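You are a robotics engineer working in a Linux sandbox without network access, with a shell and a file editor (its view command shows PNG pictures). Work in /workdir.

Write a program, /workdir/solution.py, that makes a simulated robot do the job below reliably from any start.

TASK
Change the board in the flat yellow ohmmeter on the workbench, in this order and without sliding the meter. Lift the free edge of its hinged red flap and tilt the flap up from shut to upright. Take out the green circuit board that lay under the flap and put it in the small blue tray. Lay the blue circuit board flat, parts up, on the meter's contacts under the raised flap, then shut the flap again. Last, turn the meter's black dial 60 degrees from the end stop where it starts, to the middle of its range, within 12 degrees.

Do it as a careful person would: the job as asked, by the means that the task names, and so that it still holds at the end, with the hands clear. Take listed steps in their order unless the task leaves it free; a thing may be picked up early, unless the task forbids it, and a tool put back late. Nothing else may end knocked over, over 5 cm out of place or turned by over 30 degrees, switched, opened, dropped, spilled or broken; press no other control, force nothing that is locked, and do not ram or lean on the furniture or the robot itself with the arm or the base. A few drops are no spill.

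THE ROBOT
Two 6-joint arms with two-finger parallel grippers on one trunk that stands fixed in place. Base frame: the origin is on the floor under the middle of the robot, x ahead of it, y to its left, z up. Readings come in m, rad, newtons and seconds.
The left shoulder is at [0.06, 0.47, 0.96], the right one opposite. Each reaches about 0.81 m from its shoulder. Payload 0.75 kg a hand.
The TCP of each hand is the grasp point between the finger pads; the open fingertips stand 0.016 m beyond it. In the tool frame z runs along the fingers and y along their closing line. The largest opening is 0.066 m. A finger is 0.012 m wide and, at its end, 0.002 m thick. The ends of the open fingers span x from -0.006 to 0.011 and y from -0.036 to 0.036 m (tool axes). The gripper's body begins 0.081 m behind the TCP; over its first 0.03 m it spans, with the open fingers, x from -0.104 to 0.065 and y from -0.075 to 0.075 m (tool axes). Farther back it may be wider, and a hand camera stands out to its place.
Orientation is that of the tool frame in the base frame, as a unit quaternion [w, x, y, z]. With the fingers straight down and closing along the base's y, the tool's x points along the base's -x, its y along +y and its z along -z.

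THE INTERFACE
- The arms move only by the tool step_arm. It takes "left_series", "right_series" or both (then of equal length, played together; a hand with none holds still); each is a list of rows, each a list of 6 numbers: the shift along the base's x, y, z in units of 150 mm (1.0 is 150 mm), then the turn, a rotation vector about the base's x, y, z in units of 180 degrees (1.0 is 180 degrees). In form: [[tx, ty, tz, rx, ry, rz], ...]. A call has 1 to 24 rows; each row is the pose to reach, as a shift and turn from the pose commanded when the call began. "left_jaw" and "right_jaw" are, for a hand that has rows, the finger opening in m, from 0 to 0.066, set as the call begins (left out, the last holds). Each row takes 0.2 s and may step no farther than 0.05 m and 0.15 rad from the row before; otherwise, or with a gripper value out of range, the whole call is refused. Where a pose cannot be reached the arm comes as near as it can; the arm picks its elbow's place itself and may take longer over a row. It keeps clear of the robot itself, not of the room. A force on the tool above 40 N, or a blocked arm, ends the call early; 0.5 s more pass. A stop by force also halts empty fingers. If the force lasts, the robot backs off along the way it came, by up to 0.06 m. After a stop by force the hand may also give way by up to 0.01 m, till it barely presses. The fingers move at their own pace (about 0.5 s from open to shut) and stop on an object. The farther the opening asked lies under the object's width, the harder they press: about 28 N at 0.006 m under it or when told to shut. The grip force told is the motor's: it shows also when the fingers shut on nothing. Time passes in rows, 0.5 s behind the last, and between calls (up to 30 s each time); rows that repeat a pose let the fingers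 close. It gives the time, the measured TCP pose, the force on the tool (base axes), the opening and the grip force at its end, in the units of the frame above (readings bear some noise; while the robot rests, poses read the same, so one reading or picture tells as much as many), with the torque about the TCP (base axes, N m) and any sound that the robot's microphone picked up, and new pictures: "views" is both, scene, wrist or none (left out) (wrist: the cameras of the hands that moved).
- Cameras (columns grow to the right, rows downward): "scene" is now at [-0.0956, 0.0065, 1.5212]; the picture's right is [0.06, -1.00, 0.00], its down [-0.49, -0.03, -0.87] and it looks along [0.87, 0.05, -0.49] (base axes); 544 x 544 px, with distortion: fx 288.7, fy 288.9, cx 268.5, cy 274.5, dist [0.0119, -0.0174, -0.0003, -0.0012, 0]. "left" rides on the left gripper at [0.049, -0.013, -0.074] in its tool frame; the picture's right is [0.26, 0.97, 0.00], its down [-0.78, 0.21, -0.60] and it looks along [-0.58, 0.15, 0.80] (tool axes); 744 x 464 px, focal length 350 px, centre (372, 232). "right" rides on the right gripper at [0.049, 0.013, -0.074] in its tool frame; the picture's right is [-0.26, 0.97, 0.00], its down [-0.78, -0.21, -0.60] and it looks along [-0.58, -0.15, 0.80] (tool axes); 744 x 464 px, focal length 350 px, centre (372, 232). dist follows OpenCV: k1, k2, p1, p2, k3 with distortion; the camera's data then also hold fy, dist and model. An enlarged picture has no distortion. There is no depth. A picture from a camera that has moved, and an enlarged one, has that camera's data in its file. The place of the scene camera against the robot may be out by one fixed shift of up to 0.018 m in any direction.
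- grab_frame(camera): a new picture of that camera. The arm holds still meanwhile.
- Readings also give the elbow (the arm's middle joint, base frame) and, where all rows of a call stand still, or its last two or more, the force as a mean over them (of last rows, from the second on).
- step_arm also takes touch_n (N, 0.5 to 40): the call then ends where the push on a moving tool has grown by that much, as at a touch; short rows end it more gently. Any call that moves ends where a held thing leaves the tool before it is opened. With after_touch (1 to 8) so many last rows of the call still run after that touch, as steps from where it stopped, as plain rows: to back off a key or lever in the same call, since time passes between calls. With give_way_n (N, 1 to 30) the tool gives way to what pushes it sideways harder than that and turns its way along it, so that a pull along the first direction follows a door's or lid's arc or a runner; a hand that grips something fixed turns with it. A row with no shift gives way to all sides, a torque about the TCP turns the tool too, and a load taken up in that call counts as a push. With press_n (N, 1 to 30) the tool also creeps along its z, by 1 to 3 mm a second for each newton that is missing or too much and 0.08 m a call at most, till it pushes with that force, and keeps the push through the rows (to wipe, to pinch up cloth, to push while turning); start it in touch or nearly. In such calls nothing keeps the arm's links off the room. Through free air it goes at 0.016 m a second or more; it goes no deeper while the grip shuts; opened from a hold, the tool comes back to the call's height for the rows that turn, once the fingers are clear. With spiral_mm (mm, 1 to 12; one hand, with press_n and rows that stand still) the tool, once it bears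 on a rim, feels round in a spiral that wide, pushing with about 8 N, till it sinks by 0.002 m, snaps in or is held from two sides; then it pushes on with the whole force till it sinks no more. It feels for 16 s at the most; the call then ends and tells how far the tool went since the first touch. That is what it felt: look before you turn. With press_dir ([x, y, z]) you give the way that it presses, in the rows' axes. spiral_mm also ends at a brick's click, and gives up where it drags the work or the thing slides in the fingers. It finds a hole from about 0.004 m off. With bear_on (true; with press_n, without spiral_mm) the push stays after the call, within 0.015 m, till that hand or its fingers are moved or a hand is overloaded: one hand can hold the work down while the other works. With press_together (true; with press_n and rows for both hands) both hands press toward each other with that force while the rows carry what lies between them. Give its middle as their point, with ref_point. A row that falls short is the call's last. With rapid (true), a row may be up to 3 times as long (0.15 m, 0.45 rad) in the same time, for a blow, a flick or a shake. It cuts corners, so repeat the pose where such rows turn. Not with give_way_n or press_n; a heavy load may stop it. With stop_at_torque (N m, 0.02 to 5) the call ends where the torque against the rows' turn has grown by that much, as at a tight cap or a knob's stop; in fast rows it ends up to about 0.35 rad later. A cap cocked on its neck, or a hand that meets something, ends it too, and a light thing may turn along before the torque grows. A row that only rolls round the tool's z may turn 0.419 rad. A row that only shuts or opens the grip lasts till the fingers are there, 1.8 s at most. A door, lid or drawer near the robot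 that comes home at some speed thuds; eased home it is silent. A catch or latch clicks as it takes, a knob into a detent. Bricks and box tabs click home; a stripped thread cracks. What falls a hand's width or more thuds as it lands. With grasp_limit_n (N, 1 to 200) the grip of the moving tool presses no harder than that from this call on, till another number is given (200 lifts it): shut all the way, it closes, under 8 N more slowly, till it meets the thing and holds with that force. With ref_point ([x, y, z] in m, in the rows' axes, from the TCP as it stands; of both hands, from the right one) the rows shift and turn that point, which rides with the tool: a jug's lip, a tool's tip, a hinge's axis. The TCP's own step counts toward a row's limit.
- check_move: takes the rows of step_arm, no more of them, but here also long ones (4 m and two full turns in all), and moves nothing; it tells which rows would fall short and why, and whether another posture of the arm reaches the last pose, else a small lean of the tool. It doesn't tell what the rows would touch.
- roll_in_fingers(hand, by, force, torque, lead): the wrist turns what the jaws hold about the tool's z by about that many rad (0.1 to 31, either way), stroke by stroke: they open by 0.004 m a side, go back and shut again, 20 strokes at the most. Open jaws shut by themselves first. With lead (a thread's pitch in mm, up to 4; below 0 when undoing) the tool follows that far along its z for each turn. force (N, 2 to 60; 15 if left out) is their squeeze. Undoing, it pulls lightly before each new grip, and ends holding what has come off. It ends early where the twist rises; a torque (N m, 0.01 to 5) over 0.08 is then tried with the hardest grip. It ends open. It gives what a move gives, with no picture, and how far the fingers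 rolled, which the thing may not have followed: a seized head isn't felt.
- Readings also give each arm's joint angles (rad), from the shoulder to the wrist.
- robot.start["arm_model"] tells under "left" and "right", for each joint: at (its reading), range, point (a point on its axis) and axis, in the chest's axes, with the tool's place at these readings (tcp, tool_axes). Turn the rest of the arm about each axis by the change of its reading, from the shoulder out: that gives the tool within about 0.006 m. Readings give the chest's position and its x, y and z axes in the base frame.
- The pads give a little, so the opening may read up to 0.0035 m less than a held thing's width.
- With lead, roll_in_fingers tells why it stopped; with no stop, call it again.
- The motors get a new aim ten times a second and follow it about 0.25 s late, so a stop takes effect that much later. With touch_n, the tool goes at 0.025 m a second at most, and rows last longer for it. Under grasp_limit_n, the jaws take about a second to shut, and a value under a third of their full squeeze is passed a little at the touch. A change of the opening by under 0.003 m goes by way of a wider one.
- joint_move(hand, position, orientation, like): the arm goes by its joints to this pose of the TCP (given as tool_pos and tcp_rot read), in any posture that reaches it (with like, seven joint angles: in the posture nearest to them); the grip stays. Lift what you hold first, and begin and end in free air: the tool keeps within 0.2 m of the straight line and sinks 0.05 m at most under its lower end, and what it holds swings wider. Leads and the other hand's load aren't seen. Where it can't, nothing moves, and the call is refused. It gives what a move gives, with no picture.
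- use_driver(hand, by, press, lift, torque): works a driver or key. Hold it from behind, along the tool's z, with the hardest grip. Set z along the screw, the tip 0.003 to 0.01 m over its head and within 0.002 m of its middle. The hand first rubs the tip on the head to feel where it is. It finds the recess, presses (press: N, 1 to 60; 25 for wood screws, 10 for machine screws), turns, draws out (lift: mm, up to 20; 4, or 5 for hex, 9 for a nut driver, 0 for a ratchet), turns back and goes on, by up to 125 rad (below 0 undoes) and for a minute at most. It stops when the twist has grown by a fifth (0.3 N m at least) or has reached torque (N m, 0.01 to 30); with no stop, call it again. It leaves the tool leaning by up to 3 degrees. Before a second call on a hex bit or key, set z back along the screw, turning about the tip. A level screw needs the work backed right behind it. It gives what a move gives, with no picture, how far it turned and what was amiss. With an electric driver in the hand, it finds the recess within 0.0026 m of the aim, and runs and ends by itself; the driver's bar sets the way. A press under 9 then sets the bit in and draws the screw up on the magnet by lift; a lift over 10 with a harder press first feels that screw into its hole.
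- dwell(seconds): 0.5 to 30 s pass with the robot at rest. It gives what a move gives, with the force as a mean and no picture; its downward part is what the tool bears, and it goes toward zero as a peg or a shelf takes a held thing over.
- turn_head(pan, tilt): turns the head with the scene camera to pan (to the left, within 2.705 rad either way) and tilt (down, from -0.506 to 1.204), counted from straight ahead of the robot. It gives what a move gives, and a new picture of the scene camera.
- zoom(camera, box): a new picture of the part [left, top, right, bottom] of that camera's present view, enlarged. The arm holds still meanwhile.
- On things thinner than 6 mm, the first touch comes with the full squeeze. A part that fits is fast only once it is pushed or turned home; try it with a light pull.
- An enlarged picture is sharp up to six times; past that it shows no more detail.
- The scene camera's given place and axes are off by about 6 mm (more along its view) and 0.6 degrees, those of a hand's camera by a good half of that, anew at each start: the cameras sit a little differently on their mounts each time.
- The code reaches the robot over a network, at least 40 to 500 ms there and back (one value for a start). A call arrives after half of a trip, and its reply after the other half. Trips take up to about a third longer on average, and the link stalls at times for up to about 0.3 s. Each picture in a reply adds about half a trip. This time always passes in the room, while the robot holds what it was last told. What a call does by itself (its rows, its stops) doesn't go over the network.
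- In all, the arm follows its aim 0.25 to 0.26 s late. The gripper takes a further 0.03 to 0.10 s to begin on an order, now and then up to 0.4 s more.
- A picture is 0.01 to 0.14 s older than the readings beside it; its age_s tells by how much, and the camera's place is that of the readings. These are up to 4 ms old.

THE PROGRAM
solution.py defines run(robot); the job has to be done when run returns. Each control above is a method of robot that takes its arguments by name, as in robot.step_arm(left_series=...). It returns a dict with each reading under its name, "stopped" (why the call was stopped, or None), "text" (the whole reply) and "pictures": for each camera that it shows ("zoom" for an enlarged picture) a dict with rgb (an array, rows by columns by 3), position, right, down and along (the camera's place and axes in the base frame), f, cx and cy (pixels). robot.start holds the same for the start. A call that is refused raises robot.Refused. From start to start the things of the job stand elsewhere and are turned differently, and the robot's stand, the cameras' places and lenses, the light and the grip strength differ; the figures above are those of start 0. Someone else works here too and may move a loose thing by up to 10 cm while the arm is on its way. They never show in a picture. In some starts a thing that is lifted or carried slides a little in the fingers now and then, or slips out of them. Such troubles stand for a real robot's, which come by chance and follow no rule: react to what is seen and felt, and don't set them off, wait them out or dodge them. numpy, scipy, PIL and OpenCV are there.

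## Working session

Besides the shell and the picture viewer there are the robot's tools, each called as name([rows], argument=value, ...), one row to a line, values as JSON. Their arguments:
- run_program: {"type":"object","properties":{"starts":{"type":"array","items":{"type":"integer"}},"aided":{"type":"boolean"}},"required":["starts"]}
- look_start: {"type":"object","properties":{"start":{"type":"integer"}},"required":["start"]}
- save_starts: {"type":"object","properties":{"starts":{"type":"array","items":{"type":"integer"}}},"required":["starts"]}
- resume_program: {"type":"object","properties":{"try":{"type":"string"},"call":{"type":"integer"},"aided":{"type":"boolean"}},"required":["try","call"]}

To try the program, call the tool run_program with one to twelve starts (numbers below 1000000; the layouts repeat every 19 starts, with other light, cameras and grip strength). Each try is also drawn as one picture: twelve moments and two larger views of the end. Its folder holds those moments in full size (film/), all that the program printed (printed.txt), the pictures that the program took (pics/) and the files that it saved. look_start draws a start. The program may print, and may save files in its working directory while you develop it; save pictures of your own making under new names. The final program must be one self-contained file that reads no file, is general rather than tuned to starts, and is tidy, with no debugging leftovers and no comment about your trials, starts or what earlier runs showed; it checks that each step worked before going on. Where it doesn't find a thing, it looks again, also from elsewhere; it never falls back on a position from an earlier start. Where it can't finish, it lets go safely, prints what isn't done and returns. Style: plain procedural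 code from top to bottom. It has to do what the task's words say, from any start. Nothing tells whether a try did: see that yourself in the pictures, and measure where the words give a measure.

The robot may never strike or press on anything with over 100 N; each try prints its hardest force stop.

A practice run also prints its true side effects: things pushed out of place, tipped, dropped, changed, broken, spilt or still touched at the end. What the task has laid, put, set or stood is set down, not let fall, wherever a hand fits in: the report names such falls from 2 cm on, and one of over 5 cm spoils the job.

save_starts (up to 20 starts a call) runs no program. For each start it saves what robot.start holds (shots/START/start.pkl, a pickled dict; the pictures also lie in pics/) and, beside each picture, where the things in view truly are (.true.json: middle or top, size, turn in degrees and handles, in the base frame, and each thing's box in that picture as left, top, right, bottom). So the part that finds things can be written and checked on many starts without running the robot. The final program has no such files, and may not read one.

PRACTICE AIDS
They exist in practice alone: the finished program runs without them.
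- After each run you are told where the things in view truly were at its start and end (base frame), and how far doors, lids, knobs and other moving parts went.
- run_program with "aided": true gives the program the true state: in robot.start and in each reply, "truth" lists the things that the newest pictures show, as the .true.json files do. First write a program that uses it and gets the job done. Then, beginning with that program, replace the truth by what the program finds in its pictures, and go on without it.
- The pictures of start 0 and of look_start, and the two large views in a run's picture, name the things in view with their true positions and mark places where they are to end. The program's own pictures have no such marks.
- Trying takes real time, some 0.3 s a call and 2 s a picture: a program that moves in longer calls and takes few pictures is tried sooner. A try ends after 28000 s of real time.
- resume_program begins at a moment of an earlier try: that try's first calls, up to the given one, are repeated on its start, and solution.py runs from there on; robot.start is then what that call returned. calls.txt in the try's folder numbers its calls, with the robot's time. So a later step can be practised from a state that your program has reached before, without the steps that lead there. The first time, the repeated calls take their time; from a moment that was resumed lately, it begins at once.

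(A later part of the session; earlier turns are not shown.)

```bash
cd /workdir; cat src/10_geometry.py src/20_shapes.py src/30_belief.py
```

```text
"""Change the board in the ohmmeter: raise the flap, swap the boards, shut the flap, set the dial.

Everything is located by fitting outline models to the camera pictures. One Kalman filter holds the poses
of the things together with the errors of the arms' joint readings and of the cameras' mounts.
Lengths are in metres and angles in radians, except where a name or a table says otherwise.
"""
import functools
import itertools

import cv2
import numpy as np
from scipy.spatial import ConvexHull
from scipy.spatial.transform import Rotation

inv = np.linalg.inv
norm = np.linalg.norm
rad = np.radians
MM = 0.001
UP = np.array([0.0, 0.0, 1.0])


# ---------------------------------------------------------------- poses

def pose(rotation=np.eye(3), position=(0, 0, 0)):
    T = np.eye(4)
    T[:3, :3] = rotation
    T[:3, 3] = position
    return T


def rot_y(a):
    c, s = np.cos(a), np.sin(a)
    return np.array([[c, 0, s], [0, 1, 0], [-s, 0, c]])


def rot_z(a):
    c, s = np.cos(a), np.sin(a)
    return np.array([[c, -s, 0], [s, c, 0], [0, 0, 1]])


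def small_pose(step):
    """The pose given by a rotation vector and a shift, six numbers in all."""
    return pose(cv2.Rodrigues(np.array(step[:3], float))[0], step[3:])


def pose_step(T):
    return np.r_[Rotation.from_matrix(T[:3, :3]).as_rotvec(), T[:3, 3]]


def apply(T, points):
    return np.asarray(points, float) @ T[:3, :3].T + T[:3, 3]


def shifted(T, shift):
    return pose(T[:3, :3], T[:3, 3] + shift)


def backed_off(T, distance):
    return shifted(T, -distance * T[:3, 2])


def bearing(vector):
    return np.arctan2(vector[1], vector[0])


def wrap(angle, period=2 * np.pi):
    return (angle + period / 2) % period - period / 2


def levelled(T):
    return pose(rot_z(bearing(T[:3, 0])), T[:3, 3])


def between(poses, stride, turn):
    """Poses along the straight legs from the first pose to the last, in steps no larger than given."""
    path = []
    for A, B in zip(poses, poses[1:]):
        step = pose_step(inv(A) @ B)
        count = max(1, int(np.ceil(max(norm(step[3:]) / stride, norm(step[:3]) / turn))))
        path += [A @ small_pose(step * i / count) for i in range(1, count + 1)]
    return path


def pointing(azimuth, tilt):
    """Tool axes with the fingers leaning from straight down toward an azimuth and closing level."""
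    return rot_z(azimuth) @ rot_y(np.pi - tilt)


# ---------------------------------------------------------------- arms

HANDS = ('left', 'right')
SHOULDER = {'left': np.array([0.06, 0.47, 0.96]), 'right': np.array([0.06, -0.47, 0.96])}
JOINT_SIGN = {'left': np.array([-1, 1, 1, -1, 1, -1]), 'right': np.ones(6)}
UPPER_ARM = np.array([0.05955, 0.0, 0.3])
FOREARM = 0.3
HAND_LENGTH = 0.1997
WRIST_REACH = 0.598
JOINT_LOW = np.array([-2.9, -1.6, 0.3, -2.9, 0.12, -2.9])
JOINT_HIGH = np.array([2.9, 1.18, 2.9, 2.9, 2.1, 2.9])
WIDE_OPEN = 0.066


def tool_pose(hand, q):
    upper = rot_z(q[0]) @ rot_y(q[1])
    lower = upper @ rot_y(q[2])
    axes = lower @ rot_z(q[3]) @ rot_y(q[4]) @ rot_z(q[5])
    return pose(axes, SHOULDER[hand] + upper @ UPPER_ARM + FOREARM * lower[:, 2] + HAND_LENGTH * axes[:, 2])


def wrist_offset(hand, T):
    return T[:3, 3] - HAND_LENGTH * T[:3, 2] - SHOULDER[hand]


def joints_for(hand, T):
    """Joint angles for a tool pose, elbow up and wrist bent down; the arm is stretched if it is too far."""
    wrist = wrist_offset(hand, T)
    upper = norm(UPPER_ARM)
    crook = np.arctan2(UPPER_ARM[0], UPPER_ARM[2])
    bend = np.arccos(np.clip((wrist @ wrist - upper ** 2 - FOREARM ** 2) / (2 * upper * FOREARM), -1, 0.997))
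    waist = bearing(wrist)
    lift = np.arctan2(norm(wrist[:2]), wrist[2]) - np.arctan2(FOREARM * np.sin(bend), upper + FOREARM * np.cos(bend))
    W = (rot_z(waist) @ rot_y(lift + bend)).T @ T[:3, :3]
    return np.array([waist, lift - crook, bend + crook, np.arctan2(W[1, 2], W[0, 2]),
                     np.arccos(np.clip(W[2, 2], -1, 1)), np.arctan2(W[2, 1], -W[2, 0])])


# ---------------------------------------------------------------- shapes (tables in mm)
# The meter's frame lies on the bench under its middle, x toward the hinge, y toward the dial's side.
# A board's frame lies under its middle, x along its length.

PAD = np.array([0, -50, 34]) * MM
HINGE = np.array([48, -50, 70]) * MM
UPRIGHT = rad(93)
SHUT = rad(2.6)
KNOB = np.array([-22, 45, 48]) * MM
MARK_HEIGHT = 53.1 * MM
CAPACITOR = np.array([25, 12.7, 1.6]) * MM
CHIP_TOP = np.array([[x, y, 6.3] for x in (-29.5, -26.5, -23.5, -20.5) for y in (-18.5, -16.5, -14.5, -12.5)]) * MM
TRAY_FLOOR = np.array([0, 0, 3.5]) * MM
FINGER_CORNER = np.array([8.4, 0, 16]) * MM
BOARDS = ('green', 'blue')
THINGS = ('meter', 'tray') + BOARDS
NOUN = {'meter': 'meter', 'tray': 'tray', 'green': 'green board', 'blue': 'blue board'}


def box(x0, x1, y0, y1, z0, z1, rounding=0.0):
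    signs = np.array(list(itertools.product((-1, 1), repeat=3)))
    low, high = np.array([x0, y0, z0]), np.array([x1, y1, z1])
    corners = (low + high) / 2 + signs * ((high - low) / 2 - rounding)
    bulges = np.array(list(itertools.product((0, 1), repeat=3))[1:], float)
    bulges /= norm(bulges, axis=1)[:, None]
    return np.unique((corners[:, None] + rounding * signs[:, None] * bulges).reshape(-1, 3), axis=0) * MM


def disc(x, y, *rings):
    """Points of a round, upright body, from its (radius, height) rings."""
    a = np.linspace(0, 2 * np.pi, 20, endpoint=False)
    return np.vstack([np.c_[x + r * np.cos(a), y + r * np.sin(a), np.full(len(a), z)] for r, z in rings]) * MM


def part(name, points, colour=None):
    """A convex piece of a thing. One without a colour only hides others."""
    hull = ConvexHull(points)
    return {'name': name, 'points': points, 'colour': colour, 'faces': points[hull.simplices],
            'planes': np.unique(hull.equations.round(7), axis=0)}


def moved_part(piece, T):
    normals = piece['planes'][:, :3] @ T[:3, :3].T
    planes = np.c_[normals, piece['planes'][:, 3] - normals @ T[:3, 3]]
    return {**piece, 'points': apply(T, piece['points']), 'planes': planes}


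def board_shape(colour):
    x, y, z = CAPACITOR / MM
    return [part('plate', box(-35, 35, -25, 25, 0, z), colour),
            part('capacitor', disc(x, y, (3.6, z), (3.6, 12), (2.6, 13)), 'blue'),
            part('chip', box(-31.7, -18.5, -20.8, -9.9, z, 6.3), 'black')]


FLAP_SHAPE = [part('flap', box(-93, 2, -14, 14, -3, 3, 2), 'red'),
              part('tab', box(-103, -93, -10, 10, -2.6, 18, 2), 'red'),
              part('foot', box(-56, -40, -9, 9, -10, -3))]
SHAPES = {
    'meter': [part('body', box(-70, 70, -95, 95, 4.4, 32, 8.2), 'yellow'),
              part('pad', box(-30, 30, -80, -20, 32, 34), 'black'),
              part('post', box(39.2, 57.5, -63.5, -36.5, 30, 65, 2.5), 'black'),
              part('display', box(26, 57.6, 7, 83, 31.5, 32.1), 'black'),
              part('knob', disc(-22, 45, (13.2, 44.7), (14, 47), (14, 49), (12.7, 51.6)), 'black'),
              part('stem', disc(-22, 45, (6.3, 32), (6.3, 44.7)), 'black')],
    'tray': [part('tray', np.vstack([disc(x, y, (11.8, 0), (14, 24.3), (13, 25.2))
                                     for x in (-41.5, 41.5) for y in (-36, 36)]), 'dark')],
    'green': board_shape('green'),
    'blue': board_shape('blue'),
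}
TRAY_WALLS = [part('wall', box(*sides, 0, 25))
              for sides in ((-55, -51, -50, 50), (51, 55, -50, 50), (-55, 55, -50, -46), (-55, 55, 46, 50))]


def flap_pose(angle):
    return pose(rot_y(angle), HINGE)


@functools.lru_cache(maxsize=None)
def hand_shape(opening_mm):
    """The pieces of a hand in its tool frame."""
    sections = [(16, -1.6, 8.4, 0, 1.65), (-30, -17.7, 17.8, 4.4, 21.4), (-60, -30, 30, 4.4, 36), (-81, -30, 30, 4.4, 36)]
    pieces = []
    for side in (-1, 1):
        rings = [np.array([[x, side * (opening_mm / 2 + y), z] for x in (x0, x1) for y in (y0, y1)]) * MM
                 for z, x0, x1, y0, y1 in sections]
        pieces += [part('tip', np.vstack(rings[:2]), 'black'), part('finger', np.vstack(rings[1:]))]
    return pieces + [part('rail', box(-32, 32, -75, 75, -111, -81)), part('lens', box(30, 65, -32, 32, -111, -70)),
                     part('block', box(-106, -30, -23, 23, -135, -94)), part('wrist', box(-35, 35, -35, 35, -230, -111))]


def surface_points(piece, spacing):
    points = []
    for a, b, c in piece['faces']:
        count = int(max(norm(b - a), norm(c - a), norm(c - b)) / spacing) + 1
        i, j = np.nonzero(np.add.outer(range(count + 1), range(count + 1)) <= count)
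        points.append(a + (np.outer(i, b - a) + np.outer(j, c - a)) / count)
    points = np.vstack(points)
    return np.vstack([piece['points'], points[np.unique(np.round(points / spacing), axis=0, return_index=True)[1]]])


@functools.lru_cache(maxsize=None)
def hand_points(opening_mm):
    return np.vstack([surface_points(piece, 0.004 if piece['name'] == 'tip' else 0.012)
                      for piece in hand_shape(opening_mm)])


FOREARM_SHAPE = part('forearm', box(-35, 35, -35, 35, -300, 30))
BOARD_POINTS = surface_points(SHAPES['green'][0], 0.005)


# ---------------------------------------------------------------- what is known about the world
# Each frame hangs from a parent and has six uncertain numbers: a small turn and shift, or, for a hand,
# the errors of its six joint readings.

FRAMES = HANDS + ('left base', 'right base', 'left camera', 'right camera', 'scene camera', 'head', 'bench') + THINGS
BENCH_HEIGHT_GUESS = 0.8
LYING = (0.004, 0.004, 0.12, 0.008, 0.008, 0.0005)
PROPPED = (0.03, 0.03, 0.12, 0.008, 0.008, 0.0015)
LEANING = (0.15, 0.15, 0.15, 0.012, 0.012, 0.008)
ANYWHERE = np.array([0, 0, 0, 0.08, 0.08, 0])
NUDGED = np.array([0, 0, 0.03, 0.003, 0.003, 0])
JOINT_DRIFT = np.array([0.003, 0.003, 0.003, 0.012, 0.006, 0.012])

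world = {}


def block(name):
    return slice(6 * FRAMES.index(name), 6 * FRAMES.index(name) + 6)


def joint_readings(hand):
    return np.delete(world['reply'][hand + '_joint angles'], 2) * JOINT_SIGN[hand]


def locate(name, tweak=None):
    """The pose of a frame in the base frame, optionally with one frame's numbers changed a little."""
    if name is None:
        return np.eye(4)
    step = tweak[1] if tweak and tweak[0] == name else None
    if name in HANDS:
        q = joint_readings(name) + world['joint error'][name]
        return locate(name + ' base', tweak) @ tool_pose(name, q if step is None else q + step)
    T = locate(world['parent'][name], tweak) @ world['pose'][name]
    return T if step is None else T @ small_pose(step)


def lineage(name):
    if name is None:
        return []
    return [name] + lineage(name + ' base' if name in HANDS else world['parent'][name])


def attach(name, parent, T, spread):
    """Start afresh on a frame: it hangs from this parent, at the pose T in the base frame."""
    world['parent'][name] = parent
    world['pose'][name] = inv(locate(parent)) @ T
    world['covariance'][block(name)] = 0
    world['covariance'][:, block(name)] = 0
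    loosen(name, spread)


def loosen(name, spread):
    world['covariance'][block(name), block(name)] += np.diag(np.square(spread))


def known(name):
    return name in world['pose']


def relative(observer, name):
    """The pose of one frame seen from another, and how it changes with the uncertain numbers."""
    T = inv(locate(observer)) @ locate(name)
    jacobian = np.zeros((6, 6 * len(FRAMES)))
    for frame in set(lineage(observer)) ^ set(lineage(name)):
        for i, step in enumerate(np.eye(6) * 1e-5):
            change = inv(T) @ inv(locate(observer, (frame, step))) @ locate(name, (frame, step))
            jacobian[:, block(frame).start + i] = pose_step(change) / 1e-5
    return T, jacobian


def doubt(hand, name):
    """The likely error of a hand's place against a thing."""
    jacobian = relative(name, hand)[1][3:]
    return np.sqrt(np.trace(jacobian @ world['covariance'] @ jacobian.T))


def correct(jacobian, prior, step, information):
    """Take in a measured change of a relative pose."""
    gain = world['covariance'] @ jacobian.T @ inv(prior)
    world['covariance'] -= gain @ (prior - inv(inv(prior) + information)) @ gain.T
    change = gain @ step
    for name in FRAMES:
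        if name in HANDS:
            world['joint error'][name] = world['joint error'][name] + change[block(name)]
        elif known(name):
            world['pose'][name] = world['pose'][name] @ small_pose(change[block(name)])


def note(reply):
    """Keep the newest readings. An arm's errors are less sure the farther it has moved."""
    before = {hand: joint_readings(hand) for hand in HANDS}
    world['reply'] = reply
    for hand in HANDS:
        travel = np.abs(joint_readings(hand) - before[hand])
        loosen(hand, JOINT_DRIFT * np.sqrt(0.5 * travel + 0.5 * travel.max()))
        loosen(hand + ' base', np.array([0, 0, 0, 1, 1, 1]) * MM * np.sqrt(travel.max()))
    return reply


def camera_pose(picture):
    u, _, v = np.linalg.svd(np.c_[picture['right'], picture['down'], picture['along']])
    return pose(u @ v, picture['position'])


def begin(robot):
    start = robot.start
    world.clear()
    world.update({'robot': robot, 'reply': start, 'parent': {}, 'pose': {}, 'flap': 0.0, 'flap shut': True,
                  'covariance': np.zeros((6 * len(FRAMES),) * 2), 'joint error': {}, 'command': {}, 'lag': {},
                  'easy reach': dict.fromkeys(HANDS, 0.585), 'lost': set(), 'sought': set()})
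    for hand in HANDS:
        world['joint error'][hand] = np.zeros(6)
        world['command'][hand] = joint_readings(hand)
        world['lag'][hand] = np.zeros((2, 6))
        attach(hand + ' base', None, np.eye(4), (0, 0, 0, 0.002, 0.002, 0.002))
        loosen(hand, (0.02, 0.02, 0.02, 0.045, 0.03, 0.045))
        attach(hand + ' camera', hand, camera_pose(start['pictures'][hand]), (0.005,) * 3 + (0.003,) * 3)
    attach('head', None, camera_pose(start['pictures']['scene']), np.zeros(6))
    attach('scene camera', 'head', locate('head'), (0.01,) * 3 + (0.012,) * 3)
    attach('bench', None, pose(position=BENCH_HEIGHT_GUESS * UP), (0.002, 0.002, 0, 0, 0, 0.02))


def opening_mm(hand):
    return max(0, round(world['reply'][hand + '_opening'] / MM))


def pieces_of(name):
    """The pieces of a thing or a hand as it now stands, in its own frame. Only a shut flap serves as a landmark."""
    if name in HANDS:
        return hand_shape(opening_mm(name))
    if name != 'meter':
        return SHAPES[name]
    flap = [moved_part(piece, flap_pose(world['flap'])) for piece in FLAP_SHAPE]
    return SHAPES['meter'] + [piece if world['flap shut'] else {**piece, 'colour': None} for piece in flap]
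```

```bash
cd /workdir; cat src/40_vision.py
```

```text
# ---------------------------------------------------------------- fitting outlines to pictures

EDGE_WEIGHT = {'red': 1.0, 'green': 1.0, 'blue': 1.0, 'dark': 1.0, 'black': 0.6, 'yellow': 0.3, 'shade': 0.3}
KEY_COLOUR = {'meter': 'red', 'tray': 'blue', 'green': 'green', 'blue': 'blue'}
GOOD_FIT = 0.6
FAIR_FIT = 0.5


def soft_step(x):
    return 1 / (1 + np.exp(-np.clip(x, -30, 30)))


def project(picture, points):
    """Pixels of points given in the camera's frame."""
    depth = np.maximum(points[..., 2], 1e-3)
    x, y = points[..., 0] / depth, points[..., 1] / depth
    if picture.get('dist') is not None:
        k1, k2, p1, p2, k3 = picture['dist']
        r = np.minimum(x * x + y * y, 2.5)
        s = 1 + r * (k1 + r * (k2 + r * k3))
        x, y = x * s + 2 * p1 * x * y + p2 * (r + 2 * x * x), y * s + p1 * (r + 2 * y * y) + 2 * p2 * x * y
    return np.stack([picture['cx'] - 0.5 + picture['f'] * x,
                     picture['cy'] - 0.5 + picture.get('fy', picture['f']) * y], -1)


def sample(image, pixels):
    grid = pixels.reshape(len(pixels), -1, 2).astype(np.float32)
    values = cv2.remap(image, grid[..., 0], grid[..., 1], cv2.INTER_LINEAR, borderMode=cv2.BORDER_REPLICATE)
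    return values.reshape(pixels.shape[:-1] + image.shape[2:])


def prepare(picture, camera):
    """A picture with its colour maps and with a mask of what the camera's own fingers leave free."""
    smooth = cv2.GaussianBlur(picture['rgb'].astype(np.float32), (0, 0), 0.7)
    r, g, b = np.log(smooth + 8).transpose(2, 0, 1)
    light = np.maximum.reduce(cv2.split(smooth))
    light /= np.percentile(light[::4, ::4], 85)
    maps = {'red': soft_step((r - g - 0.6 * (g - b) - 0.4) / 0.07) * soft_step((light - 0.2) / 0.04),
            'green': soft_step((g - r + 0.15) / 0.08) * soft_step((g - b - 0.25) / 0.1),
            'blue': soft_step((b - r + 0.55) / 0.15) * soft_step((b - g + 0.25) / 0.08),
            'black': np.clip(-np.log(light + 0.02), 0, 1.6),
            'yellow': soft_step((g - b - 1.2) / 0.1) * soft_step((0.8 - r + g) / 0.1)}
    maps['dark'] = maps['shade'] = np.maximum(maps['blue'], 0.75 * soft_step((0.36 - light) / 0.07))
    inside = np.zeros(light.shape, np.float32)
    inside[3:-3, 3:-3] = 1
    view = {**picture, 'camera': camera + ' camera', 'smooth': smooth, 'maps': maps, 'inside': inside}
    fingers = np.zeros(light.shape, np.uint8)
    if camera in HANDS:
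        T = inv(locate(view['camera'])) @ locate(camera)
        for piece in pieces_of(camera)[:4]:
            pixels = np.clip(project(view, apply(T, piece['points'])), -5000, 5000)
            cv2.fillConvexPoly(fingers, cv2.convexHull(pixels.astype(np.int32)), 1)
    view['free'] = inside * (1 - cv2.dilate(fingers, np.ones((11, 11))))
    return view


def ray_entry(piece, eye, points):
    """Where the rays from the eye through the points enter a piece: 0 at the eye, 1 at the point, inf if never."""
    normals = piece['planes'][:, :3]
    rate = (points - eye) @ normals.T
    t = -(normals @ eye + piece['planes'][:, 3]) / np.where(np.abs(rate) < 1e-12, 1e-12, rate)
    enter, leave = np.where(rate < 0, t, 0).max(1), np.where(rate >= 0, t, np.inf).min(1)
    return np.where(enter < leave, enter, np.inf)


def bystanders(name, view):
    """The pieces of the other things and of the arms, in the frame of the named thing."""
    others = [other for other in THINGS + HANDS if other != name and (other in HANDS or known(other))
              and other + ' camera' != view['camera']]
    back = inv(locate(name))
    pieces = [moved_part(piece, back @ locate(other))
              for other in others for piece in (TRAY_WALLS if other == 'tray' else pieces_of(other))]
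    for hand in HANDS if view['camera'] == 'scene camera' else ():
        straight_wrist = tool_pose(hand, np.r_[joint_readings(hand)[:3], 0, 0, 0])
        pieces.append(moved_part(FOREARM_SHAPE, back @ backed_off(straight_wrist, HAND_LENGTH)))
    return pieces


def rim(view, piece, T, spacing):
    """Points spaced round the outline of one piece, in its own frame, and their outward directions in the picture."""
    seen = apply(T, piece['points'])
    pixels = project(view, seen)
    a = cv2.convexHull(pixels.astype(np.float32), returnPoints=False)[:, 0]
    b = np.roll(a, -1)
    sides = pixels[b] - pixels[a]
    lengths = norm(sides, axis=1) + 1e-9
    ends = np.r_[0, np.cumsum(lengths)]
    along = np.arange(spacing / 2, ends[-1], max(spacing, ends[-1] / 200))
    k = np.searchsorted(ends, along) - 1
    t = (along - ends[k]) / lengths[k]
    t = t * seen[a[k], 2] / (t * seen[a[k], 2] + (1 - t) * seen[b[k], 2])
    points = piece['points'][a[k]] * (1 - t[:, None]) + piece['points'][b[k]] * t[:, None]
    return points, np.c_[sides[k, 1], -sides[k, 0]] / lengths[k, None]


def outline(view, pieces, others, T, spacing):
    """The points of the pieces' outlines that should show as edges, with their outward directions and colours."""
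    eye = inv(T)[:3, 3]
    size = np.array(view['free'].shape[::-1])
    spans = [(other, project(view, apply(T, other['points']))) for other in pieces + others]
    found = [(np.zeros((0, 3)), np.zeros((0, 2)), np.zeros(0, str))]
    for piece in pieces:
        if piece['colour'] is None or apply(T, piece['points'])[:, 2].min() < 0.008:
            continue
        points, normals = rim(view, piece, T, spacing)
        pixels = project(view, apply(T, points))
        depth = apply(T, points)[:, 2]
        margin = np.c_[normals, np.zeros(len(points))] * (2 * depth[:, None] / view['f']) @ T[:3, :3]
        keep = ((pixels > -60) & (pixels < size + 60)).all(1)
        for other, span in spans:
            near = keep & ((pixels > span.min(0) - 3) & (pixels < span.max(0) + 3)).all(1)
            if other is piece or not near.any():
                continue
            clear = ray_entry(other, eye, (points - margin)[near]) > 1 - 0.0008 / depth[near]
            beside = ray_entry(other, eye, (points + margin)[near])
            if other['colour'] == piece['colour'] or other['name'] == 'finger':
                clear &= np.isinf(beside)
            elif other['name'] != 'body':
                clear &= beside > 1 - 0.004 / depth[near]
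            if piece['name'] == 'plate' and other['colour'] == 'black':
                clear &= np.isinf(beside) | (points[near, 2] > 0.0008)
            keep[near] = clear
        colours = np.where((piece['name'] == 'tray') & (points[:, 2] < 0.012), 'shade', piece['colour'])
        found.append((points[keep], normals[keep], colours[keep]))
    return [np.concatenate(column) for column in zip(*found)]


def pixel_rates(view, T, points):
    """How the pixels of points change with a small turn and shift of their frame: an n x 2 x 6 array."""
    pixels = project(view, apply(T, points))
    rates = np.stack([project(view, apply(T, points + 1e-5 * axis)) - pixels for axis in np.eye(3)], -1) / 1e-5
    return np.concatenate([np.cross(points[:, None], rates), rates], -1)


def edge_score(view, free, pixels, normals, colours, shifts, width):
    """For each shift in the picture, how well the colours end within a width of an outline."""
    score = np.zeros(len(shifts))
    for colour in set(colours):
        at = pixels[colours == colour][:, None] + shifts
        out = width * normals[colours == colour][:, None]
        drop = sample(view['maps'][colour], at - out) - sample(view['maps'][colour], at + out)
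        score += EDGE_WEIGHT[colour] * (np.maximum(drop, 0) * sample(free, at)).sum(0)
    return score


def rough_fit(view, free, pieces, others, T, prior, farthest=140):
    """The best of the poses that the prior allows, to a few pixels: its score and its step from T."""
    points, normals, colours = outline(view, pieces, others, T, 6)
    if len(points) < 8:
        return 0.0, np.zeros(6)
    points, normals, colours = [column[::len(points) // 150 + 1] for column in (points, normals, colours)]
    rates = pixel_rates(view, T, points)
    slide = rates.mean(0)
    slide_spread = slide @ prior @ slide.T
    to_step = prior @ slide.T @ inv(slide_spread)
    root = (np.eye(6) - to_step @ slide) @ np.linalg.cholesky(prior)
    _, sizes, modes = np.linalg.svd((rates @ root).reshape(-1, 6) / np.sqrt(len(points)), full_matrices=False)
    levels = [np.linspace(-2.4, 2.4, min(2 * int(size / 1.5) + 3, most))[1:-1] if size > 1.5 else [0]
              for size, most in zip(sizes, (9, 7, 5))]
    reach = np.clip(3 * np.sqrt(np.diag(slide_spread)), 6, farthest)
    pitch = max(3, reach.max() / 20)
    shifts = pitch * np.array(list(itertools.product(*[range(-n, n + 1) for n in (reach / pitch).astype(int)])))
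    likely = np.exp(-0.02 * ((shifts @ inv(slide_spread + 9 * np.eye(2))) * shifts).sum(1))
    best = (0.0, np.zeros(6))
    for mix in itertools.product(*levels):
        step = root @ modes[:3].T @ mix
        pixels = project(view, apply(T @ small_pose(step), points))
        score = edge_score(view, free, pixels, normals, colours, shifts, 0.8 * pitch) * likely
        if score.max() > best[0]:
            best = (score.max(), step + to_step @ shifts[score.argmax()])
    return best


def nearest_edges(view, free, pixels, normals, colours, reach):
    """How far out from each outline point its colour ends, and whether it does so within reach."""
    offsets = np.arange(-reach - 2, reach + 2.1, 0.5)
    lines = pixels[:, None] + normals[:, None] * offsets[:, None]
    share = np.zeros(lines.shape[:2])
    for colour in set(colours):
        share[colours == colour] = sample(view['maps'][colour], lines[colours == colour])
    shade = sample(view['smooth'], lines)
    drop = share[:, :-8] - share[:, 8:]
    contrast = norm(shade[:, 3:-5] - shade[:, 5:-3], axis=2)
    offsets = offsets[4:-4]
    merit = np.maximum(drop, 0) * np.sqrt(contrast) * np.exp(-0.5 * (offsets / reach) ** 2) * sample(free, lines[:, 4:-4])
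    best = merit.argmax(1)
    found = (drop[np.arange(len(best)), best] > 0.25) & (best > 0) & (best < len(offsets) - 1)
    weight = np.where(np.abs(offsets - offsets[best][:, None]) <= 1.6, contrast, 0)
    weight = np.maximum(weight - 0.5 * weight.max(1, keepdims=True), 0) + 1e-9
    return (weight * offsets).sum(1) / weight.sum(1), found


def fine_fit(view, free, pieces, others, T, prior, step):
    """Pull the outline onto the edges: the share of it that fits, the step from T, and that step's information."""
    for reach in (10, 7, 5, 4, 3, 3):
        points, normals, colours = outline(view, pieces, others, T @ small_pose(step), 4)
        pixels = project(view, apply(T @ small_pose(step), points))
        shown = sample(free, pixels) > 0.5 if len(points) else np.zeros(0, bool)
        if shown.sum() < 20:
            return 0.0, step, None
        points, normals, colours, pixels = points[shown], normals[shown], colours[shown], pixels[shown]
        gap, found = nearest_edges(view, free, pixels, normals, colours, reach)
        edges = pixels + normals * gap[:, None]
        trust = np.array([EDGE_WEIGHT[colour] for colour in colours])
        for _ in range(3):
            now = T @ small_pose(step)
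            miss = ((edges - project(view, apply(now, points))) * normals).sum(1)
            rates = (pixel_rates(view, now, points) * normals[..., None]).sum(1)
            weight = found / (1 + (miss / (0.35 * reach)) ** 2) ** 2 / (0.25 * reach) ** 2 * min(1, 40 / len(points))
            information = rates.T @ (rates * weight[:, None])
            step = step + np.linalg.solve(information + inv(prior), rates.T @ (weight * miss) - inv(prior) @ step)
    return (trust * found * (np.abs(miss) < 1.3)).sum() / (trust.sum() + 5), step, information


def full_fit(view, free, pieces, others, T, prior):
    """Fit roughly, then finely. Round a poor fit the search goes on for as long as that improves it."""
    scene = (view, free, pieces, others)
    best = fine_fit(*scene, T, prior, rough_fit(*scene, T, prior)[1])
    for _ in range(4):
        if not 0 < best[0] < 0.75:
            break
        onward = rough_fit(*scene, T @ small_pose(best[1]), prior / 2, 20)[1]
        again = fine_fit(*scene, T, prior, pose_step(small_pose(best[1]) @ small_pose(onward)))
        if again[0] < best[0] + 0.02:
            break
        best = again
    return best


def expectation(name, view):
    """A thing's expected pose in a camera's frame, with its Jacobian and covariance."""
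    T, jacobian = relative(view['camera'], name)
    slack = np.diag(np.square([0.003] * 3 + [0.0003] * 3))
    return T, jacobian, jacobian @ world['covariance'] @ jacobian.T + slack


def chip_contrast(view, T):
    """How much less coloured a board is where its black chip should be than in the opposite corner."""
    def tint(points):
        r, g, b = np.log(sample(view['smooth'], project(view, apply(T, points))) + 8).T
        return np.percentile(np.maximum(g, b) - r, 75)

    return tint(CHIP_TOP * (-1, -1, 1)) - tint(CHIP_TOP)


def match(name, view):
    """Fit a thing, or the camera's own fingers, where expected: the share that fits, and what is to be learnt."""
    T, jacobian, prior = expectation(name, view)
    if name in HANDS:
        share, step, information = full_fit(view, view['inside'], pieces_of(name)[:4], [], T, prior)
    else:
        share, step, information = full_fit(view, view['free'], pieces_of(name), bystanders(name, view), T, prior)
    surprise = np.sqrt(step @ inv(prior) @ step)
    trace('sight', name, view, T @ small_pose(step), share, surprise, step)
    back_to_front = name in BOARDS and chip_contrast(view, T @ small_pose(step)) < -0.4
    return 0.0 if surprise > 7 or back_to_front else share, (jacobian, prior, step, information)


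def sight(name, view, needed=FAIR_FIT):
    """Whether a thing shows where expected. If it does, the picture improves what is known."""
    share, lesson = match(name, view)
    if share >= needed:
        correct(*lesson)
    return share >= needed


def mostly_in(view, name):
    corners = apply(inv(locate(view['camera'])) @ locate(name), SHAPES[name][0]['points'])
    return sample(view['inside'], project(view, corners)).mean() > 0.6


def discover(name, view, parent, guesses, spread, needed=GOOD_FIT):
    """Try a thing at each of these poses. If it fits near one, it is known to be there from then on."""
    remembered = dict(world['parent']), dict(world['pose']), world['covariance'].copy()
    tries = []
    for guess in guesses:
        attach(name, parent, guess, spread)
        T, _, prior = expectation(name, view)
        fit = (view, view['free'], pieces_of(name), bystanders(name, view), T, prior)
        tries.append((*rough_fit(*fit, 6 + 0.012 * view['f'] / T[2, 3]), guess, fit))
    tries.sort(key=lambda entry: -entry[0])
    fits = [(*fine_fit(*fit, step)[:2], guess) for _, step, guess, fit in tries[:4 + len(tries) // 20]]
    share, step, guess = max(fits, key=lambda entry: entry[0])
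    if parent == 'bench':
        contrast = chip_contrast(view, inv(locate(view['camera'])) @ guess @ small_pose(step)) if name in BOARDS else 1
        guess = guess @ pose(rot_z(step[2] + np.pi * (contrast < 0)), (step[3], step[4], 0))
        share *= abs(contrast) > 0.2
        spread = spread + ANYWHERE
    attach(name, parent, guess, spread)
    if share >= needed and (parent in HANDS or mostly_in(view, name)) and sight(name, view, needed):
        return True
    world['parent'], world['pose'], world['covariance'] = remembered
    return False


def support_level(place):
    """How high over the bench a board would lie at this place."""
    for name, half, level in (('meter', (0.07, 0.095), PAD[2] - 0.001), ('tray', (0.05, 0.045), TRAY_FLOOR[2])):
        if known(name) and (np.abs(apply(inv(locate(name)), place)[:2]) < half).all():
            return level
    return 0.0


def key_point(name):
    """The middle of the patch of colour by which a thing is told, in its own frame."""
    if name == 'meter':
        return apply(flap_pose(world['flap']), (-0.053, 0, 0.002))
    return (0.012 if name == 'tray' else 0.002) * UP


def could_lie_at(name, place):
    """Whether a thing can be at this place: near the meter, within reach, and not mistaken for another blue thing."""
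    if known('meter') and (np.abs(apply(inv(locate('meter')), place)[:2] - (0.04, 0)) > (0.19, 0.48)).any():
        return False
    if name == 'tray' and known(name) and norm(place - locate(name)[:3, 3]) > 0.16:
        return False
    if name == 'blue' and support_level(place) == TRAY_FLOOR[2]:
        return False
    return min(norm(place - SHOULDER[hand]) for hand in HANDS) < 0.9


def blob_places(name, view, rise=0.0):
    """Where a thing's key point would be for each patch of its colour, the largest patch first."""
    mask = view['maps'][KEY_COLOUR[name]] * view['free'] > (0.9 if name == 'meter' else 0.5)
    _, _, stats, centres = cv2.connectedComponentsWithStats(mask.astype(np.uint8))
    camera = locate(view['camera'])
    places = []
    for i in 1 + np.argsort(-stats[1:, cv2.CC_STAT_AREA]):
        ray = camera[:3, :3] @ np.r_[(centres[i] + 0.5 - (view['cx'], view['cy'])) / view['f'], 1]
        height = locate('bench')[2, 3] + key_point(name)[2] + rise - camera[2, 3]
        for level in (PAD[2] - 0.001, TRAY_FLOOR[2], 0.0) if name in BOARDS else (0.0,):
            depth = (height + level) / min(ray[2], -1e-3)
            place = camera[:3, 3] + depth * ray
            if support_level(place) == level:
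                break
        area = stats[i, cv2.CC_STAT_AREA] * (depth / view['f']) ** 2
        if 3e-4 < area < 0.016 and could_lie_at(name, place):
            places.append(place)
    return places


def spot(name, view, thorough=False):
    """Find a thing anywhere in a picture; if thorough, also a board that leans or a thing that is partly hidden."""
    leaning = thorough and name in BOARDS
    variants = [np.eye(4)]
    if leaning:
        variants += [small_pose(np.r_[rad(lean) * axis, 0, 0, 0]) for axis in np.eye(3)[:2] for lean in (-40, -20, 20, 40)]
    elif thorough:
        variants = [pose(position=(x, y, 0)) for x in (-0.02, 0, 0.02) for y in (-0.02, 0, 0.02)]
    for place in blob_places(name, view, 0.012 * leaning)[:3 if thorough else 5]:
        guesses = [pose(rot_z(yaw), place - rot_z(yaw) @ key_point(name)) @ variant
                   for yaw in rad(np.arange(0, 180 if name == 'tray' else 360, 20)) for variant in variants]
        raised = name in BOARDS and support_level(place) > 0
        if discover(name, view, 'bench', guesses, LEANING if leaning else PROPPED if raised else LYING):
            return True
    return False


def trace(*a):
    pass
```

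```bash
cd /workdir; cat src/50_motion.py src/60_looking.py
```

```text
# ---------------------------------------------------------------- reach and clearance

MACHINE_ZONES = ((0.135, 0.05), (0.155, 0.1), (0.185, 1.0))


def other_hand(hand):
    return HANDS[1 - HANDS.index(hand)]


def strain(hand, *poses):
    """How awkward the worst of these tool poses is for an arm; inf if one is out of its reach."""
    worst = 0.0
    for T in poses:
        T = shifted(T, -world['pose'][hand + ' base'][:3, 3])
        reach = norm(wrist_offset(hand, T))
        q = joints_for(hand, T) if reach < WRIST_REACH else None
        if q is None or (q < JOINT_LOW).any() or (q > JOINT_HIGH).any():
            return np.inf
        overreach = max(0, (reach - world['easy reach'][hand]) / 0.007)
        worst = max(worst, max(0, (reach - 0.57) / 0.02) ** 2 + overreach ** 2 + max(0, (0.45 - q[4]) / 0.2) ** 2)
    return worst


def obstacles(skip=()):
    """The bench and the things on it as boxes, but for the named things and pieces."""
    boxes = [(inv(locate('bench')), np.array([-9, -9, -1.0]), np.array([9, 9, 0.0]))] if 'bench' not in skip else []
    for name in THINGS:
        if name in skip or not known(name):
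            continue
        T = locate(name)
        groups = [(T, TRAY_WALLS if name == 'tray' else SHAPES[name])]
        if name == 'meter':
            groups.append((T @ flap_pose(world['flap']), FLAP_SHAPE))
        boxes += [(inv(frame), piece['points'].min(0), piece['points'].max(0))
                  for frame, pieces in groups for piece in pieces if piece['name'] not in skip]
    return boxes


def machine_zones():
    """Boxes round the machines at the back of the bench, from their distances behind the meter and their heights."""
    if not known('meter'):
        return []
    return [(inv(locate('meter')), np.array([back, -9, -1]), np.array([9, 9, top])) for back, top in MACHINE_ZONES]


def gap(points, boxes):
    """The least distance from points in the base frame to the boxes; below zero inside one."""
    least = np.inf
    for back, low, high in boxes:
        local = back[:3, :3] @ points.T + back[:3, 3:]
        outside = np.maximum(low[:, None] - local, local - high[:, None])
        distance = norm(np.maximum(outside, 0), axis=0) + np.minimum(np.maximum.reduce(outside), 0)
        least = min(least, distance.min())
    return least


def hand_gap(T, opening, boxes):
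    return gap(apply(T, hand_points(round(opening / MM))), boxes)


def clutter_cost(T):
    """A cost for a hand's body coming low over the small things on the bench, or in among the machines."""
    body = np.vstack([piece['points'] for piece in hand_shape(0)[4:]])
    height = apply(inv(locate('bench')) @ T, body)[:, 2].min()
    return 2 * room_cost(height, 0.02, 0.008) + 40 * max(0, 0.01 - hand_gap(T, 0.022, machine_zones()))


def gap_between_hands(T, opening, other_T, other_opening):
    points = apply(inv(other_T) @ T, hand_points(round(opening / MM)))
    return min((piece['planes'][:, :3] @ points.T + piece['planes'][:, 3:]).max(0).min()
               for piece in hand_shape(round(other_opening / MM)))


def room_cost(room, wanted, least):
    """No cost with the wanted room, a growing one with less, and inf under the least."""
    return np.inf if room < least else 3 * max(0, (wanted - room) / (wanted - least)) ** 2


def cheapest(options, enough=40):
    """The best of (quick cost, function for a further cost, choice), as (cost, choice); (inf, None) if there is none."""
    best = (np.inf, None)
    for cost, further, choice in sorted(options, key=lambda option: option[0]):
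        if cost >= best[0] or enough == 0:
            break
        cost += further()
        enough -= cost < np.inf
        if cost < best[0]:
            best = (cost, choice)
    return best


# ---------------------------------------------------------------- moving the arms

def load_of(hand):
    return next((name for name in BOARDS if known(name) and world['parent'][name] == hand), None)


def readings_for(hand, T):
    return joints_for(hand, inv(locate(hand + ' base')) @ T) - world['joint error'][hand]


def lag(hand, q):
    """How far each joint's command has to lead its reading, while the angle falls and while it rises."""
    radius = norm(wrist_offset(hand, tool_pose(hand, q))[:2])
    falling = [-0.003, -0.0135 - 0.068 * radius, -0.016, -0.008, -0.008, -0.008]
    rising = [0.003, -0.004, 0.001, 0.008, 0.005, 0.008]
    return np.sort(np.array([falling, rising]) + world['lag'][hand], axis=0)


def jump(hand, q):
    """Go to these joint readings by the robot's own joint move, which also fixes the commanded pose anew."""
    command = q + lag(hand, q).mean(0)
    T = tool_pose(hand, command)
    x, y, z, w = Rotation.from_matrix(T[:3, :3]).as_quat().tolist()
    note(world['robot'].joint_move(hand=hand, position=T[:3, 3].tolist(), orientation=[w, x, y, z],
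                                   like=np.insert(command * JOINT_SIGN[hand], 2, 0).tolist()))
    world['command'][hand] = command


def play(hand, commands, opening=None, **options):
    """Send joint commands as rows. Raises InterruptedError if the arm is stopped or falls short."""
    rows = []
    for a, b in zip([world['command'][hand]] + commands, commands):
        step = pose_step(inv(tool_pose(hand, a)) @ tool_pose(hand, b))
        count = int(max(norm(step[3:]) / 0.045, norm(step[:3]) / 0.135)) + 1
        rows += [a + (b - a) * i / count for i in range(1, count + 1)]
    if opening is not None:
        options[hand + '_jaw'] = opening
    for first in range(0, len(rows), 24):
        origin = tool_pose(hand, world['command'][hand])
        targets = [tool_pose(hand, q) for q in rows[first:first + 24]]
        options[hand + '_series'] = [
            np.r_[(T[:3, 3] - origin[:3, 3]) / 0.15, pose_step(T @ inv(origin))[:3] / np.pi].tolist() for T in targets]
        reply = note(world['robot'].step_arm(**options))
        world['command'][hand] = rows[first:first + 24][-1]
        if reply['stopped'] or 'out of reach' in reply['text']:
            trace('stop', hand, reply)
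            if 'force' in reply['text'].split('\n')[0] and norm(wrist_offset(hand, locate(hand))) > 0.57:
                world['easy reach'][hand] -= 0.007
            jump(hand, joint_readings(hand))
            raise InterruptedError(hand)


def follow(hand, path, opening=None, free=True):
    """Lead an arm through joint readings, allowing for the friction of its joints. Free moves teach that friction."""
    q = joint_readings(hand)
    lead = world['command'][hand] - q
    commands = []
    for target in path:
        falling, rising = lag(hand, target)
        lead = np.clip(lead + (rising - falling) * (target - q) / 0.002, falling, rising)
        commands.append(target + lead)
        q = target
    play(hand, commands + commands[-1:], opening)
    if free:
        miss = np.clip(q - joint_readings(hand), -0.01, 0.01)
        world['lag'][hand] = np.clip(world['lag'][hand] + np.array([lead == falling, lead == rising]) * miss, -0.02, 0.02)
    trace('move', hand, q)


def glide(hand, *poses, stride=0.012, opening=None, free=True):
    """Move the tool along straight legs through these true poses, one stride in each row."""
    path = between([locate(hand), *poses], stride, 4 * stride)
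    follow(hand, [readings_for(hand, T) for T in path], opening, free)


def close_in(hand, T, start, tolerance=0.0028):
    """Glide to a pose. Friction spoils small corrections, so after a miss go back to the start and come again."""
    for attempt in range(3):
        if attempt:
            glide(hand, start)
        glide(hand, T, stride=0.005)
        if norm(locate(hand)[:3, 3] - T[:3, 3]) < tolerance:
            return


def set_opening(hand, opening):
    """Move only the fingers, and give the opening that they come to."""
    play(hand, [world['command'][hand]] * 4, opening)
    return world['reply'][hand + '_opening']


def swing_path(hand, poses):
    """Joint readings along legs that are straight in the joints."""
    marks = [joint_readings(hand)] + [readings_for(hand, T) for T in poses]
    path = []
    for a, b in zip(marks, marks[1:]):
        distance = norm(tool_pose(hand, a)[:3, 3] - tool_pose(hand, b)[:3, 3])
        count = int(max(distance / 0.028, np.abs(b - a).max() / 0.1)) + 1
        path += [a + (b - a) * i / count for i in range(1, count + 1)]
    return path


def travel(hand, goal, opening=WIDE_OPEN):
    """Take an empty hand to a pose in free air, by the shortest way that keeps clear."""
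    start = locate(hand)
    boxes, zones, other = obstacles(), machine_zones(), other_hand(hand)
    other_pose = locate(other)

    def room(T):
        between_hands = gap_between_hands(T, opening, other_pose, opening_mm(other) * MM)
        return np.array([min(hand_gap(T, opening, boxes), between_hands), hand_gap(T, opening, zones)])

    def drawn_in(T, rise, pull):
        outward = np.r_[wrist_offset(hand, T)[:2], 0]
        return shifted(T, rise * UP - pull * outward / norm(outward))

    wanted = np.minimum(0.025, np.minimum(room(start), room(goal)) - 0.003)
    best = (np.inf, None)
    detours = sorted(itertools.product((0.03, 0.06, 0.1, 0.15, 0.2), (0.02, 0.06, 0.1, 0.16)), key=sum)
    for rise, pull in [(0, 0)] + detours:
        stations = [T for T in (drawn_in(start, rise, pull), drawn_in(goal, rise, pull)) if strain(hand, T) < np.inf]
        path = swing_path(hand, stations * (rise > 0) + [goal])
        base = locate(hand + ' base')
        least = np.min([room(base @ tool_pose(hand, q + world['joint error'][hand])) for q in path], axis=0)
        if least[0] >= min(wanted[0], 0.003):
            best = min(best, ((wanted - least).max(), path), key=lambda entry: entry[0])
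        if best[0] <= 0:
            break
    if best[1] is None:
        raise RuntimeError(f'the {hand} hand finds no clear way')
    world['lag'][hand] *= 0.5
    follow(hand, best[1], opening)


def plan_carry(hand, start, goal):
    """The stations on a held board's way between two tool poses: as low as the things allow, if need be round them."""
    points = np.vstack([hand_points(opening_mm(hand)), apply(world['pose'][load_of(hand)], BOARD_POINTS)])
    boxes = obstacles(skip=(load_of(hand),))
    back = locate('meter')[:3, 0]

    def room(*poses):
        return min(gap(apply(T, points), boxes) for T in [poses[0]] + between(poses, 0.008, 0.1))

    def further(stations):
        cost = strain(hand, *between([start, *stations], 0.012, 0.1)[1:])
        if cost == np.inf or any(room(end, station) < min(0.005, room(end) - 0.002)
                                 for end, station in ((start, stations[0]), (goal, stations[-1]))):
            return np.inf
        return cost / 4 + room_cost(room(*stations), 0.016, 0.004)

    options = []
    for rise, pull in itertools.product((0, 0.008, 0.016, 0.03, 0.05), (0, 0.015, 0.03, 0.05)):
        height = max(start[2, 3], goal[2, 3]) + rise
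        first, last = [shifted(T, (height - T[2, 3]) * UP - pull * back) for T in (start, goal)]
        behind = (first[:3, 3] - last[:3, 3]) @ back
        ways = [(0, [first, last])]
        if abs(behind) > 0.03:
            corner = (first if behind > 0 else last)[:3, 3] - abs(behind) * back
            ways += [(0.3, [first, pose((first @ small_pose(share * pose_step(inv(first) @ last)))[:3, :3], corner), last])
                     for share in (0, 0.5, 1)]
        options += [(40 * rise + 30 * pull + cost, functools.partial(further, way), way) for cost, way in ways]
    return cheapest(options)[1]


def carry(hand, goal):
    stations = plan_carry(hand, locate(hand), goal)
    if stations is None:
        raise RuntimeError(f'the {hand} hand finds no clear way for the board')
    glide(hand, *stations, goal, stride=0.015)


def rest_pose(hand):
    """Folded near its shoulder, out of the head's view of the work."""
    outward = 1 if hand == 'left' else -1
    facing = bearing(locate('head')[:3, 2])
    waist = facing + 0.15 * outward if outward * facing < 0.5 else facing - 1.3 * outward
    return tool_pose(hand, np.array([np.clip(waist, -0.6, 0.6), -0.55, 1.9, 0, 1.6, 0]))


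def withdraw(hand):
    if load_of(hand) is None and norm(locate(hand)[:3, 3] - rest_pose(hand)[:3, 3]) > 0.05:
        travel(hand, rest_pose(hand))


def hold_aside(hand, place, distance):
    """Whether a held board could be taken along the bench to this distance from a place, toward the hand's own side."""
    T = locate(hand)
    along = locate('meter')[:3, 1] * (1 if hand == 'left' else -1)
    rise = max(0, locate('bench')[2, 3] + 0.07 - T[2, 3])
    goal = shifted(T, ((place - T[:3, 3]) @ along + distance) * along + rise * UP)
    stations = plan_carry(hand, T, goal)
    if stations is not None:
        glide(hand, *stations, stride=0.015)
    return stations is not None


def get_clear(hand, ways_tried=0):
    """After a stop: lift a held board a little, or let go and draw the fingers back, or else in or up."""
    T, name = locate(hand), load_of(hand)
    if name is not None and opening_mm(hand) >= 3:
        ways = [0.01 * UP, -0.015 * T[:3, 2], np.zeros(3)]
    else:
        if name is not None:
            world['lost'].add(name)
            attach(name, 'bench', locate(name), LEANING)
        set_opening(hand, min(WIDE_OPEN, opening_mm(hand) * MM + 0.012))
        outward = np.r_[wrist_offset(hand, T)[:2], 0]
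        ways = [-0.04 * T[:3, 2], -0.04 * outward / norm(outward), 0.03 * UP]
    glide(hand, shifted(T, ways[ways_tried]), stride=0.008)


def attempt(action, *arguments):
    """Do an action. If an arm is stopped in it, get that arm clear; the caller then sees how things stand."""
    for ways_tried in range(4):
        try:
            return action(*arguments)
        except InterruptedError as stop:
            action, arguments = get_clear, (stop.args[0], ways_tried)
    raise RuntimeError(f'the {arguments[0]} arm is stuck')


# ---------------------------------------------------------------- looking

def scene_view(place=None):
    """A picture of the scene camera, enlarged round a place if one is given."""
    if place is None:
        return prepare(world['robot'].grab_frame(camera='scene')['pictures']['scene'], 'scene')
    lens = world['scene lens']
    seen = apply(inv(locate('scene camera')), place)
    half = max(0.16 * lens['f'] / seen[2], 45)
    x, y = np.clip(project(lens, seen), half, np.array(lens['rgb'].shape[1::-1]) - half).tolist()
    reply = world['robot'].zoom(camera='scene', box=[x - half, y - half, x + half, y + half])
    return prepare(reply['pictures']['zoom'], 'scene')


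def hand_view(hand):
    """A picture of a hand's camera. Open fingers in it show how the camera sits on the hand."""
    play(hand, [world['command'][hand]], views='wrist')
    picture = world['reply']['pictures'][hand]
    if opening_mm(hand) > 60:
        sight(hand, prepare(picture, hand), GOOD_FIT)
    return prepare(picture, hand)


def look(hand, *names):
    """Whether these things show where expected, to the hand's camera or the head's, and the hand is sure of its place."""
    view = hand_view(hand)
    for name in names:
        loosen(name, NUDGED * (name != 'meter' and world['parent'][name] not in HANDS))
    hidden = [name for name in names if not sight(name, view)]
    if 'meter' not in names:
        sight('meter', view, GOOD_FIT)
    seen = all(sight(name, scene_view(locate(name)[:3, 3])) for name in hidden)
    trace('doubt', hand, names, doubt(hand, names[0]) * 1000)
    return seen and doubt(hand, names[0]) < 0.014


def face(pan, tilt):
    picture = note(world['robot'].turn_head(pan=float(pan), tilt=float(tilt)))['pictures']['scene']
    world['pose']['head'] = camera_pose(picture)
    world['scene lens'] = picture
    loosen('scene camera', (0.003,) * 3 + (0.004,) * 3)


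def viewing_pose(hand, place, azimuth):
    """A tool pose from which the hand's camera sees a place from a good way off; None if there is none."""
    boxes = obstacles() + machine_zones()
    options = []
    for tilt, turn, distance in itertools.product(rad([15, 25, 35]), rad([0, -20, 20]), (0.2, 0.25, 0.3)):
        axes = pointing(azimuth + turn, tilt)
        mount = world['pose'][hand + ' camera']
        T = pose(axes, place - axes @ apply(mount, distance * np.array([0, -0.35, 0.94])))
        options.append((strain(hand, T) + abs(turn) + 2 * tilt + 5 * distance,
                        lambda T=T: room_cost(hand_gap(T, WIDE_OPEN, boxes), 0.05, 0.025), T))
    return cheapest(options)[1]


def get_bearings(hand):
    """Let a hand's camera see the meter from afar, which tells the arm's errors before it comes near anything."""
    place = locate('meter')[:3, 3]
    for turn in rad([0, 30, -30]):
        T = viewing_pose(hand, place, bearing(place - SHOULDER[hand]) + turn)
        if T is not None:
            withdraw(other_hand(hand))
            travel(hand, T)
            if sight('meter', hand_view(hand), GOOD_FIT):
                return


def views_of(place):
    """Pictures of a place, the cheapest first: from the head, then with the arms aside, then from the free hands."""
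    yield scene_view(place)
    for hand in HANDS:
        withdraw(hand)
    yield scene_view(place)
    for hand, distance in itertools.product(HANDS, (0.18, -0.18)):
        if load_of(hand) is not None and hold_aside(hand, place, distance):
            yield scene_view(place)
    for turn in rad([0, 30, -30]):
        for hand in sorted(HANDS, key=lambda hand: norm(place - SHOULDER[hand])):
            T = viewing_pose(hand, place, bearing(place - SHOULDER[hand]) + turn)
            if T is not None and load_of(hand) is None:
                withdraw(other_hand(hand))
                travel(hand, T)
                yield hand_view(hand)


def find(name):
    """Search the bench for a thing: round where it was last, then wherever its colour shows, then from the hands."""
    places = [locate(name)[:3, 3]] if known(name) else []
    if places and spot(name, scene_view(places[0])):
        return
    for hand in HANDS:
        withdraw(hand)
    middle = locate('meter')[:3, 3] if known('meter') else apply(locate('head'), [0, 0, 0.9])
    blobs = sorted(blob_places(name, scene_view()), key=lambda place: norm(place - middle))
    views = []
    for place in places + blobs[:8]:
        views.append(scene_view(place))
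        if spot(name, views[-1]):
            return
    if any(spot(name, view, thorough=True) for view in views[:2]):
        return
    places += [middle + side * locate('meter' if known('meter') else None)[:3, 1] for side in (0.2, -0.2, 0)]
    for place in places:
        for view in itertools.islice(views_of(place), 1, 5):
            if spot(name, view) or spot(name, view, thorough=True):
                return
    raise RuntimeError(f'the {NOUN[name]} cannot be found')


def find_lost():
    for name in THINGS:
        if name in world['lost']:
            find(name)
            world['lost'].discard(name)


def flap_angle_in(view):
    """The angle at which the flap shows in a picture of the meter; None if it is hidden."""
    T = inv(locate(view['camera'])) @ locate('meter')
    others = SHAPES['meter'] + bystanders('meter', view)

    def fit(angle):
        pieces = [moved_part(piece, flap_pose(angle)) for piece in FLAP_SHAPE]
        points, normals, colours = outline(view, pieces, others, T, 4)
        if len(points) < 30:
            return 0.0, angle
        pixels = project(view, apply(T, points))
        miss, found = nearest_edges(view, view['free'], pixels, normals, colours, 5)
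        return (found * np.exp(-0.5 * (miss / 2) ** 2)).sum() / (sample(view['free'], pixels).sum() + 10), angle

    rough = max(map(fit, rad(np.arange(0, 103, 3))))[1]
    share, angle = max(map(fit, rough + rad(np.arange(-2, 2.1, 0.5))))
    trace('flap', view, share, angle)
    return angle if share > 0.55 else None


def dial_angle_in(view):
    """Where the white mark on the knob points in the meter's frame; None if it does not show."""
    T = inv(locate(view['camera'])) @ locate('meter')
    angles = rad(np.arange(-180, 180, 2))
    spokes = np.c_[np.cos(angles), np.sin(angles), 0 * angles][:, None] * np.linspace(0.005, 0.011, 7)[:, None]
    pixels = project(view, apply(T, spokes + np.r_[KNOB[:2], MARK_HEIGHT]))
    light = sample(view['smooth'][..., 1].copy(), pixels).mean(1)
    bright = np.maximum(light - (light.max() + np.median(light)) / 2, 0)
    pointer = bright @ np.exp(1j * angles) / (bright.sum() + 1e-9)
    trace('dial', view, light, pointer)
    if sample(view['free'], pixels).min() < 0.5 or light.max() < 1.6 * np.median(light) + 10 or abs(pointer) < 0.95:
        return None
    return np.angle(pointer)


def measure(what, angle_in):
    loosen('meter', NUDGED / 3)
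    for view in views_of(locate('meter')[:3, 3]):
        seen = sight('meter', view)
        if not seen:
            loosen('meter', 3 * NUDGED)
            seen = sight('meter', view) or spot('meter', view)
        angle = angle_in(view) if seen else None
        if angle is not None:
            return angle
    raise RuntimeError(f'the {what} cannot be seen')


def measure_flap():
    world['flap shut'] = False
    angle = measure('flap', flap_angle_in)
    world['flap shut'] = angle < SHUT
    world['flap'] = 0.0 if world['flap shut'] else angle
    return world['flap']
```

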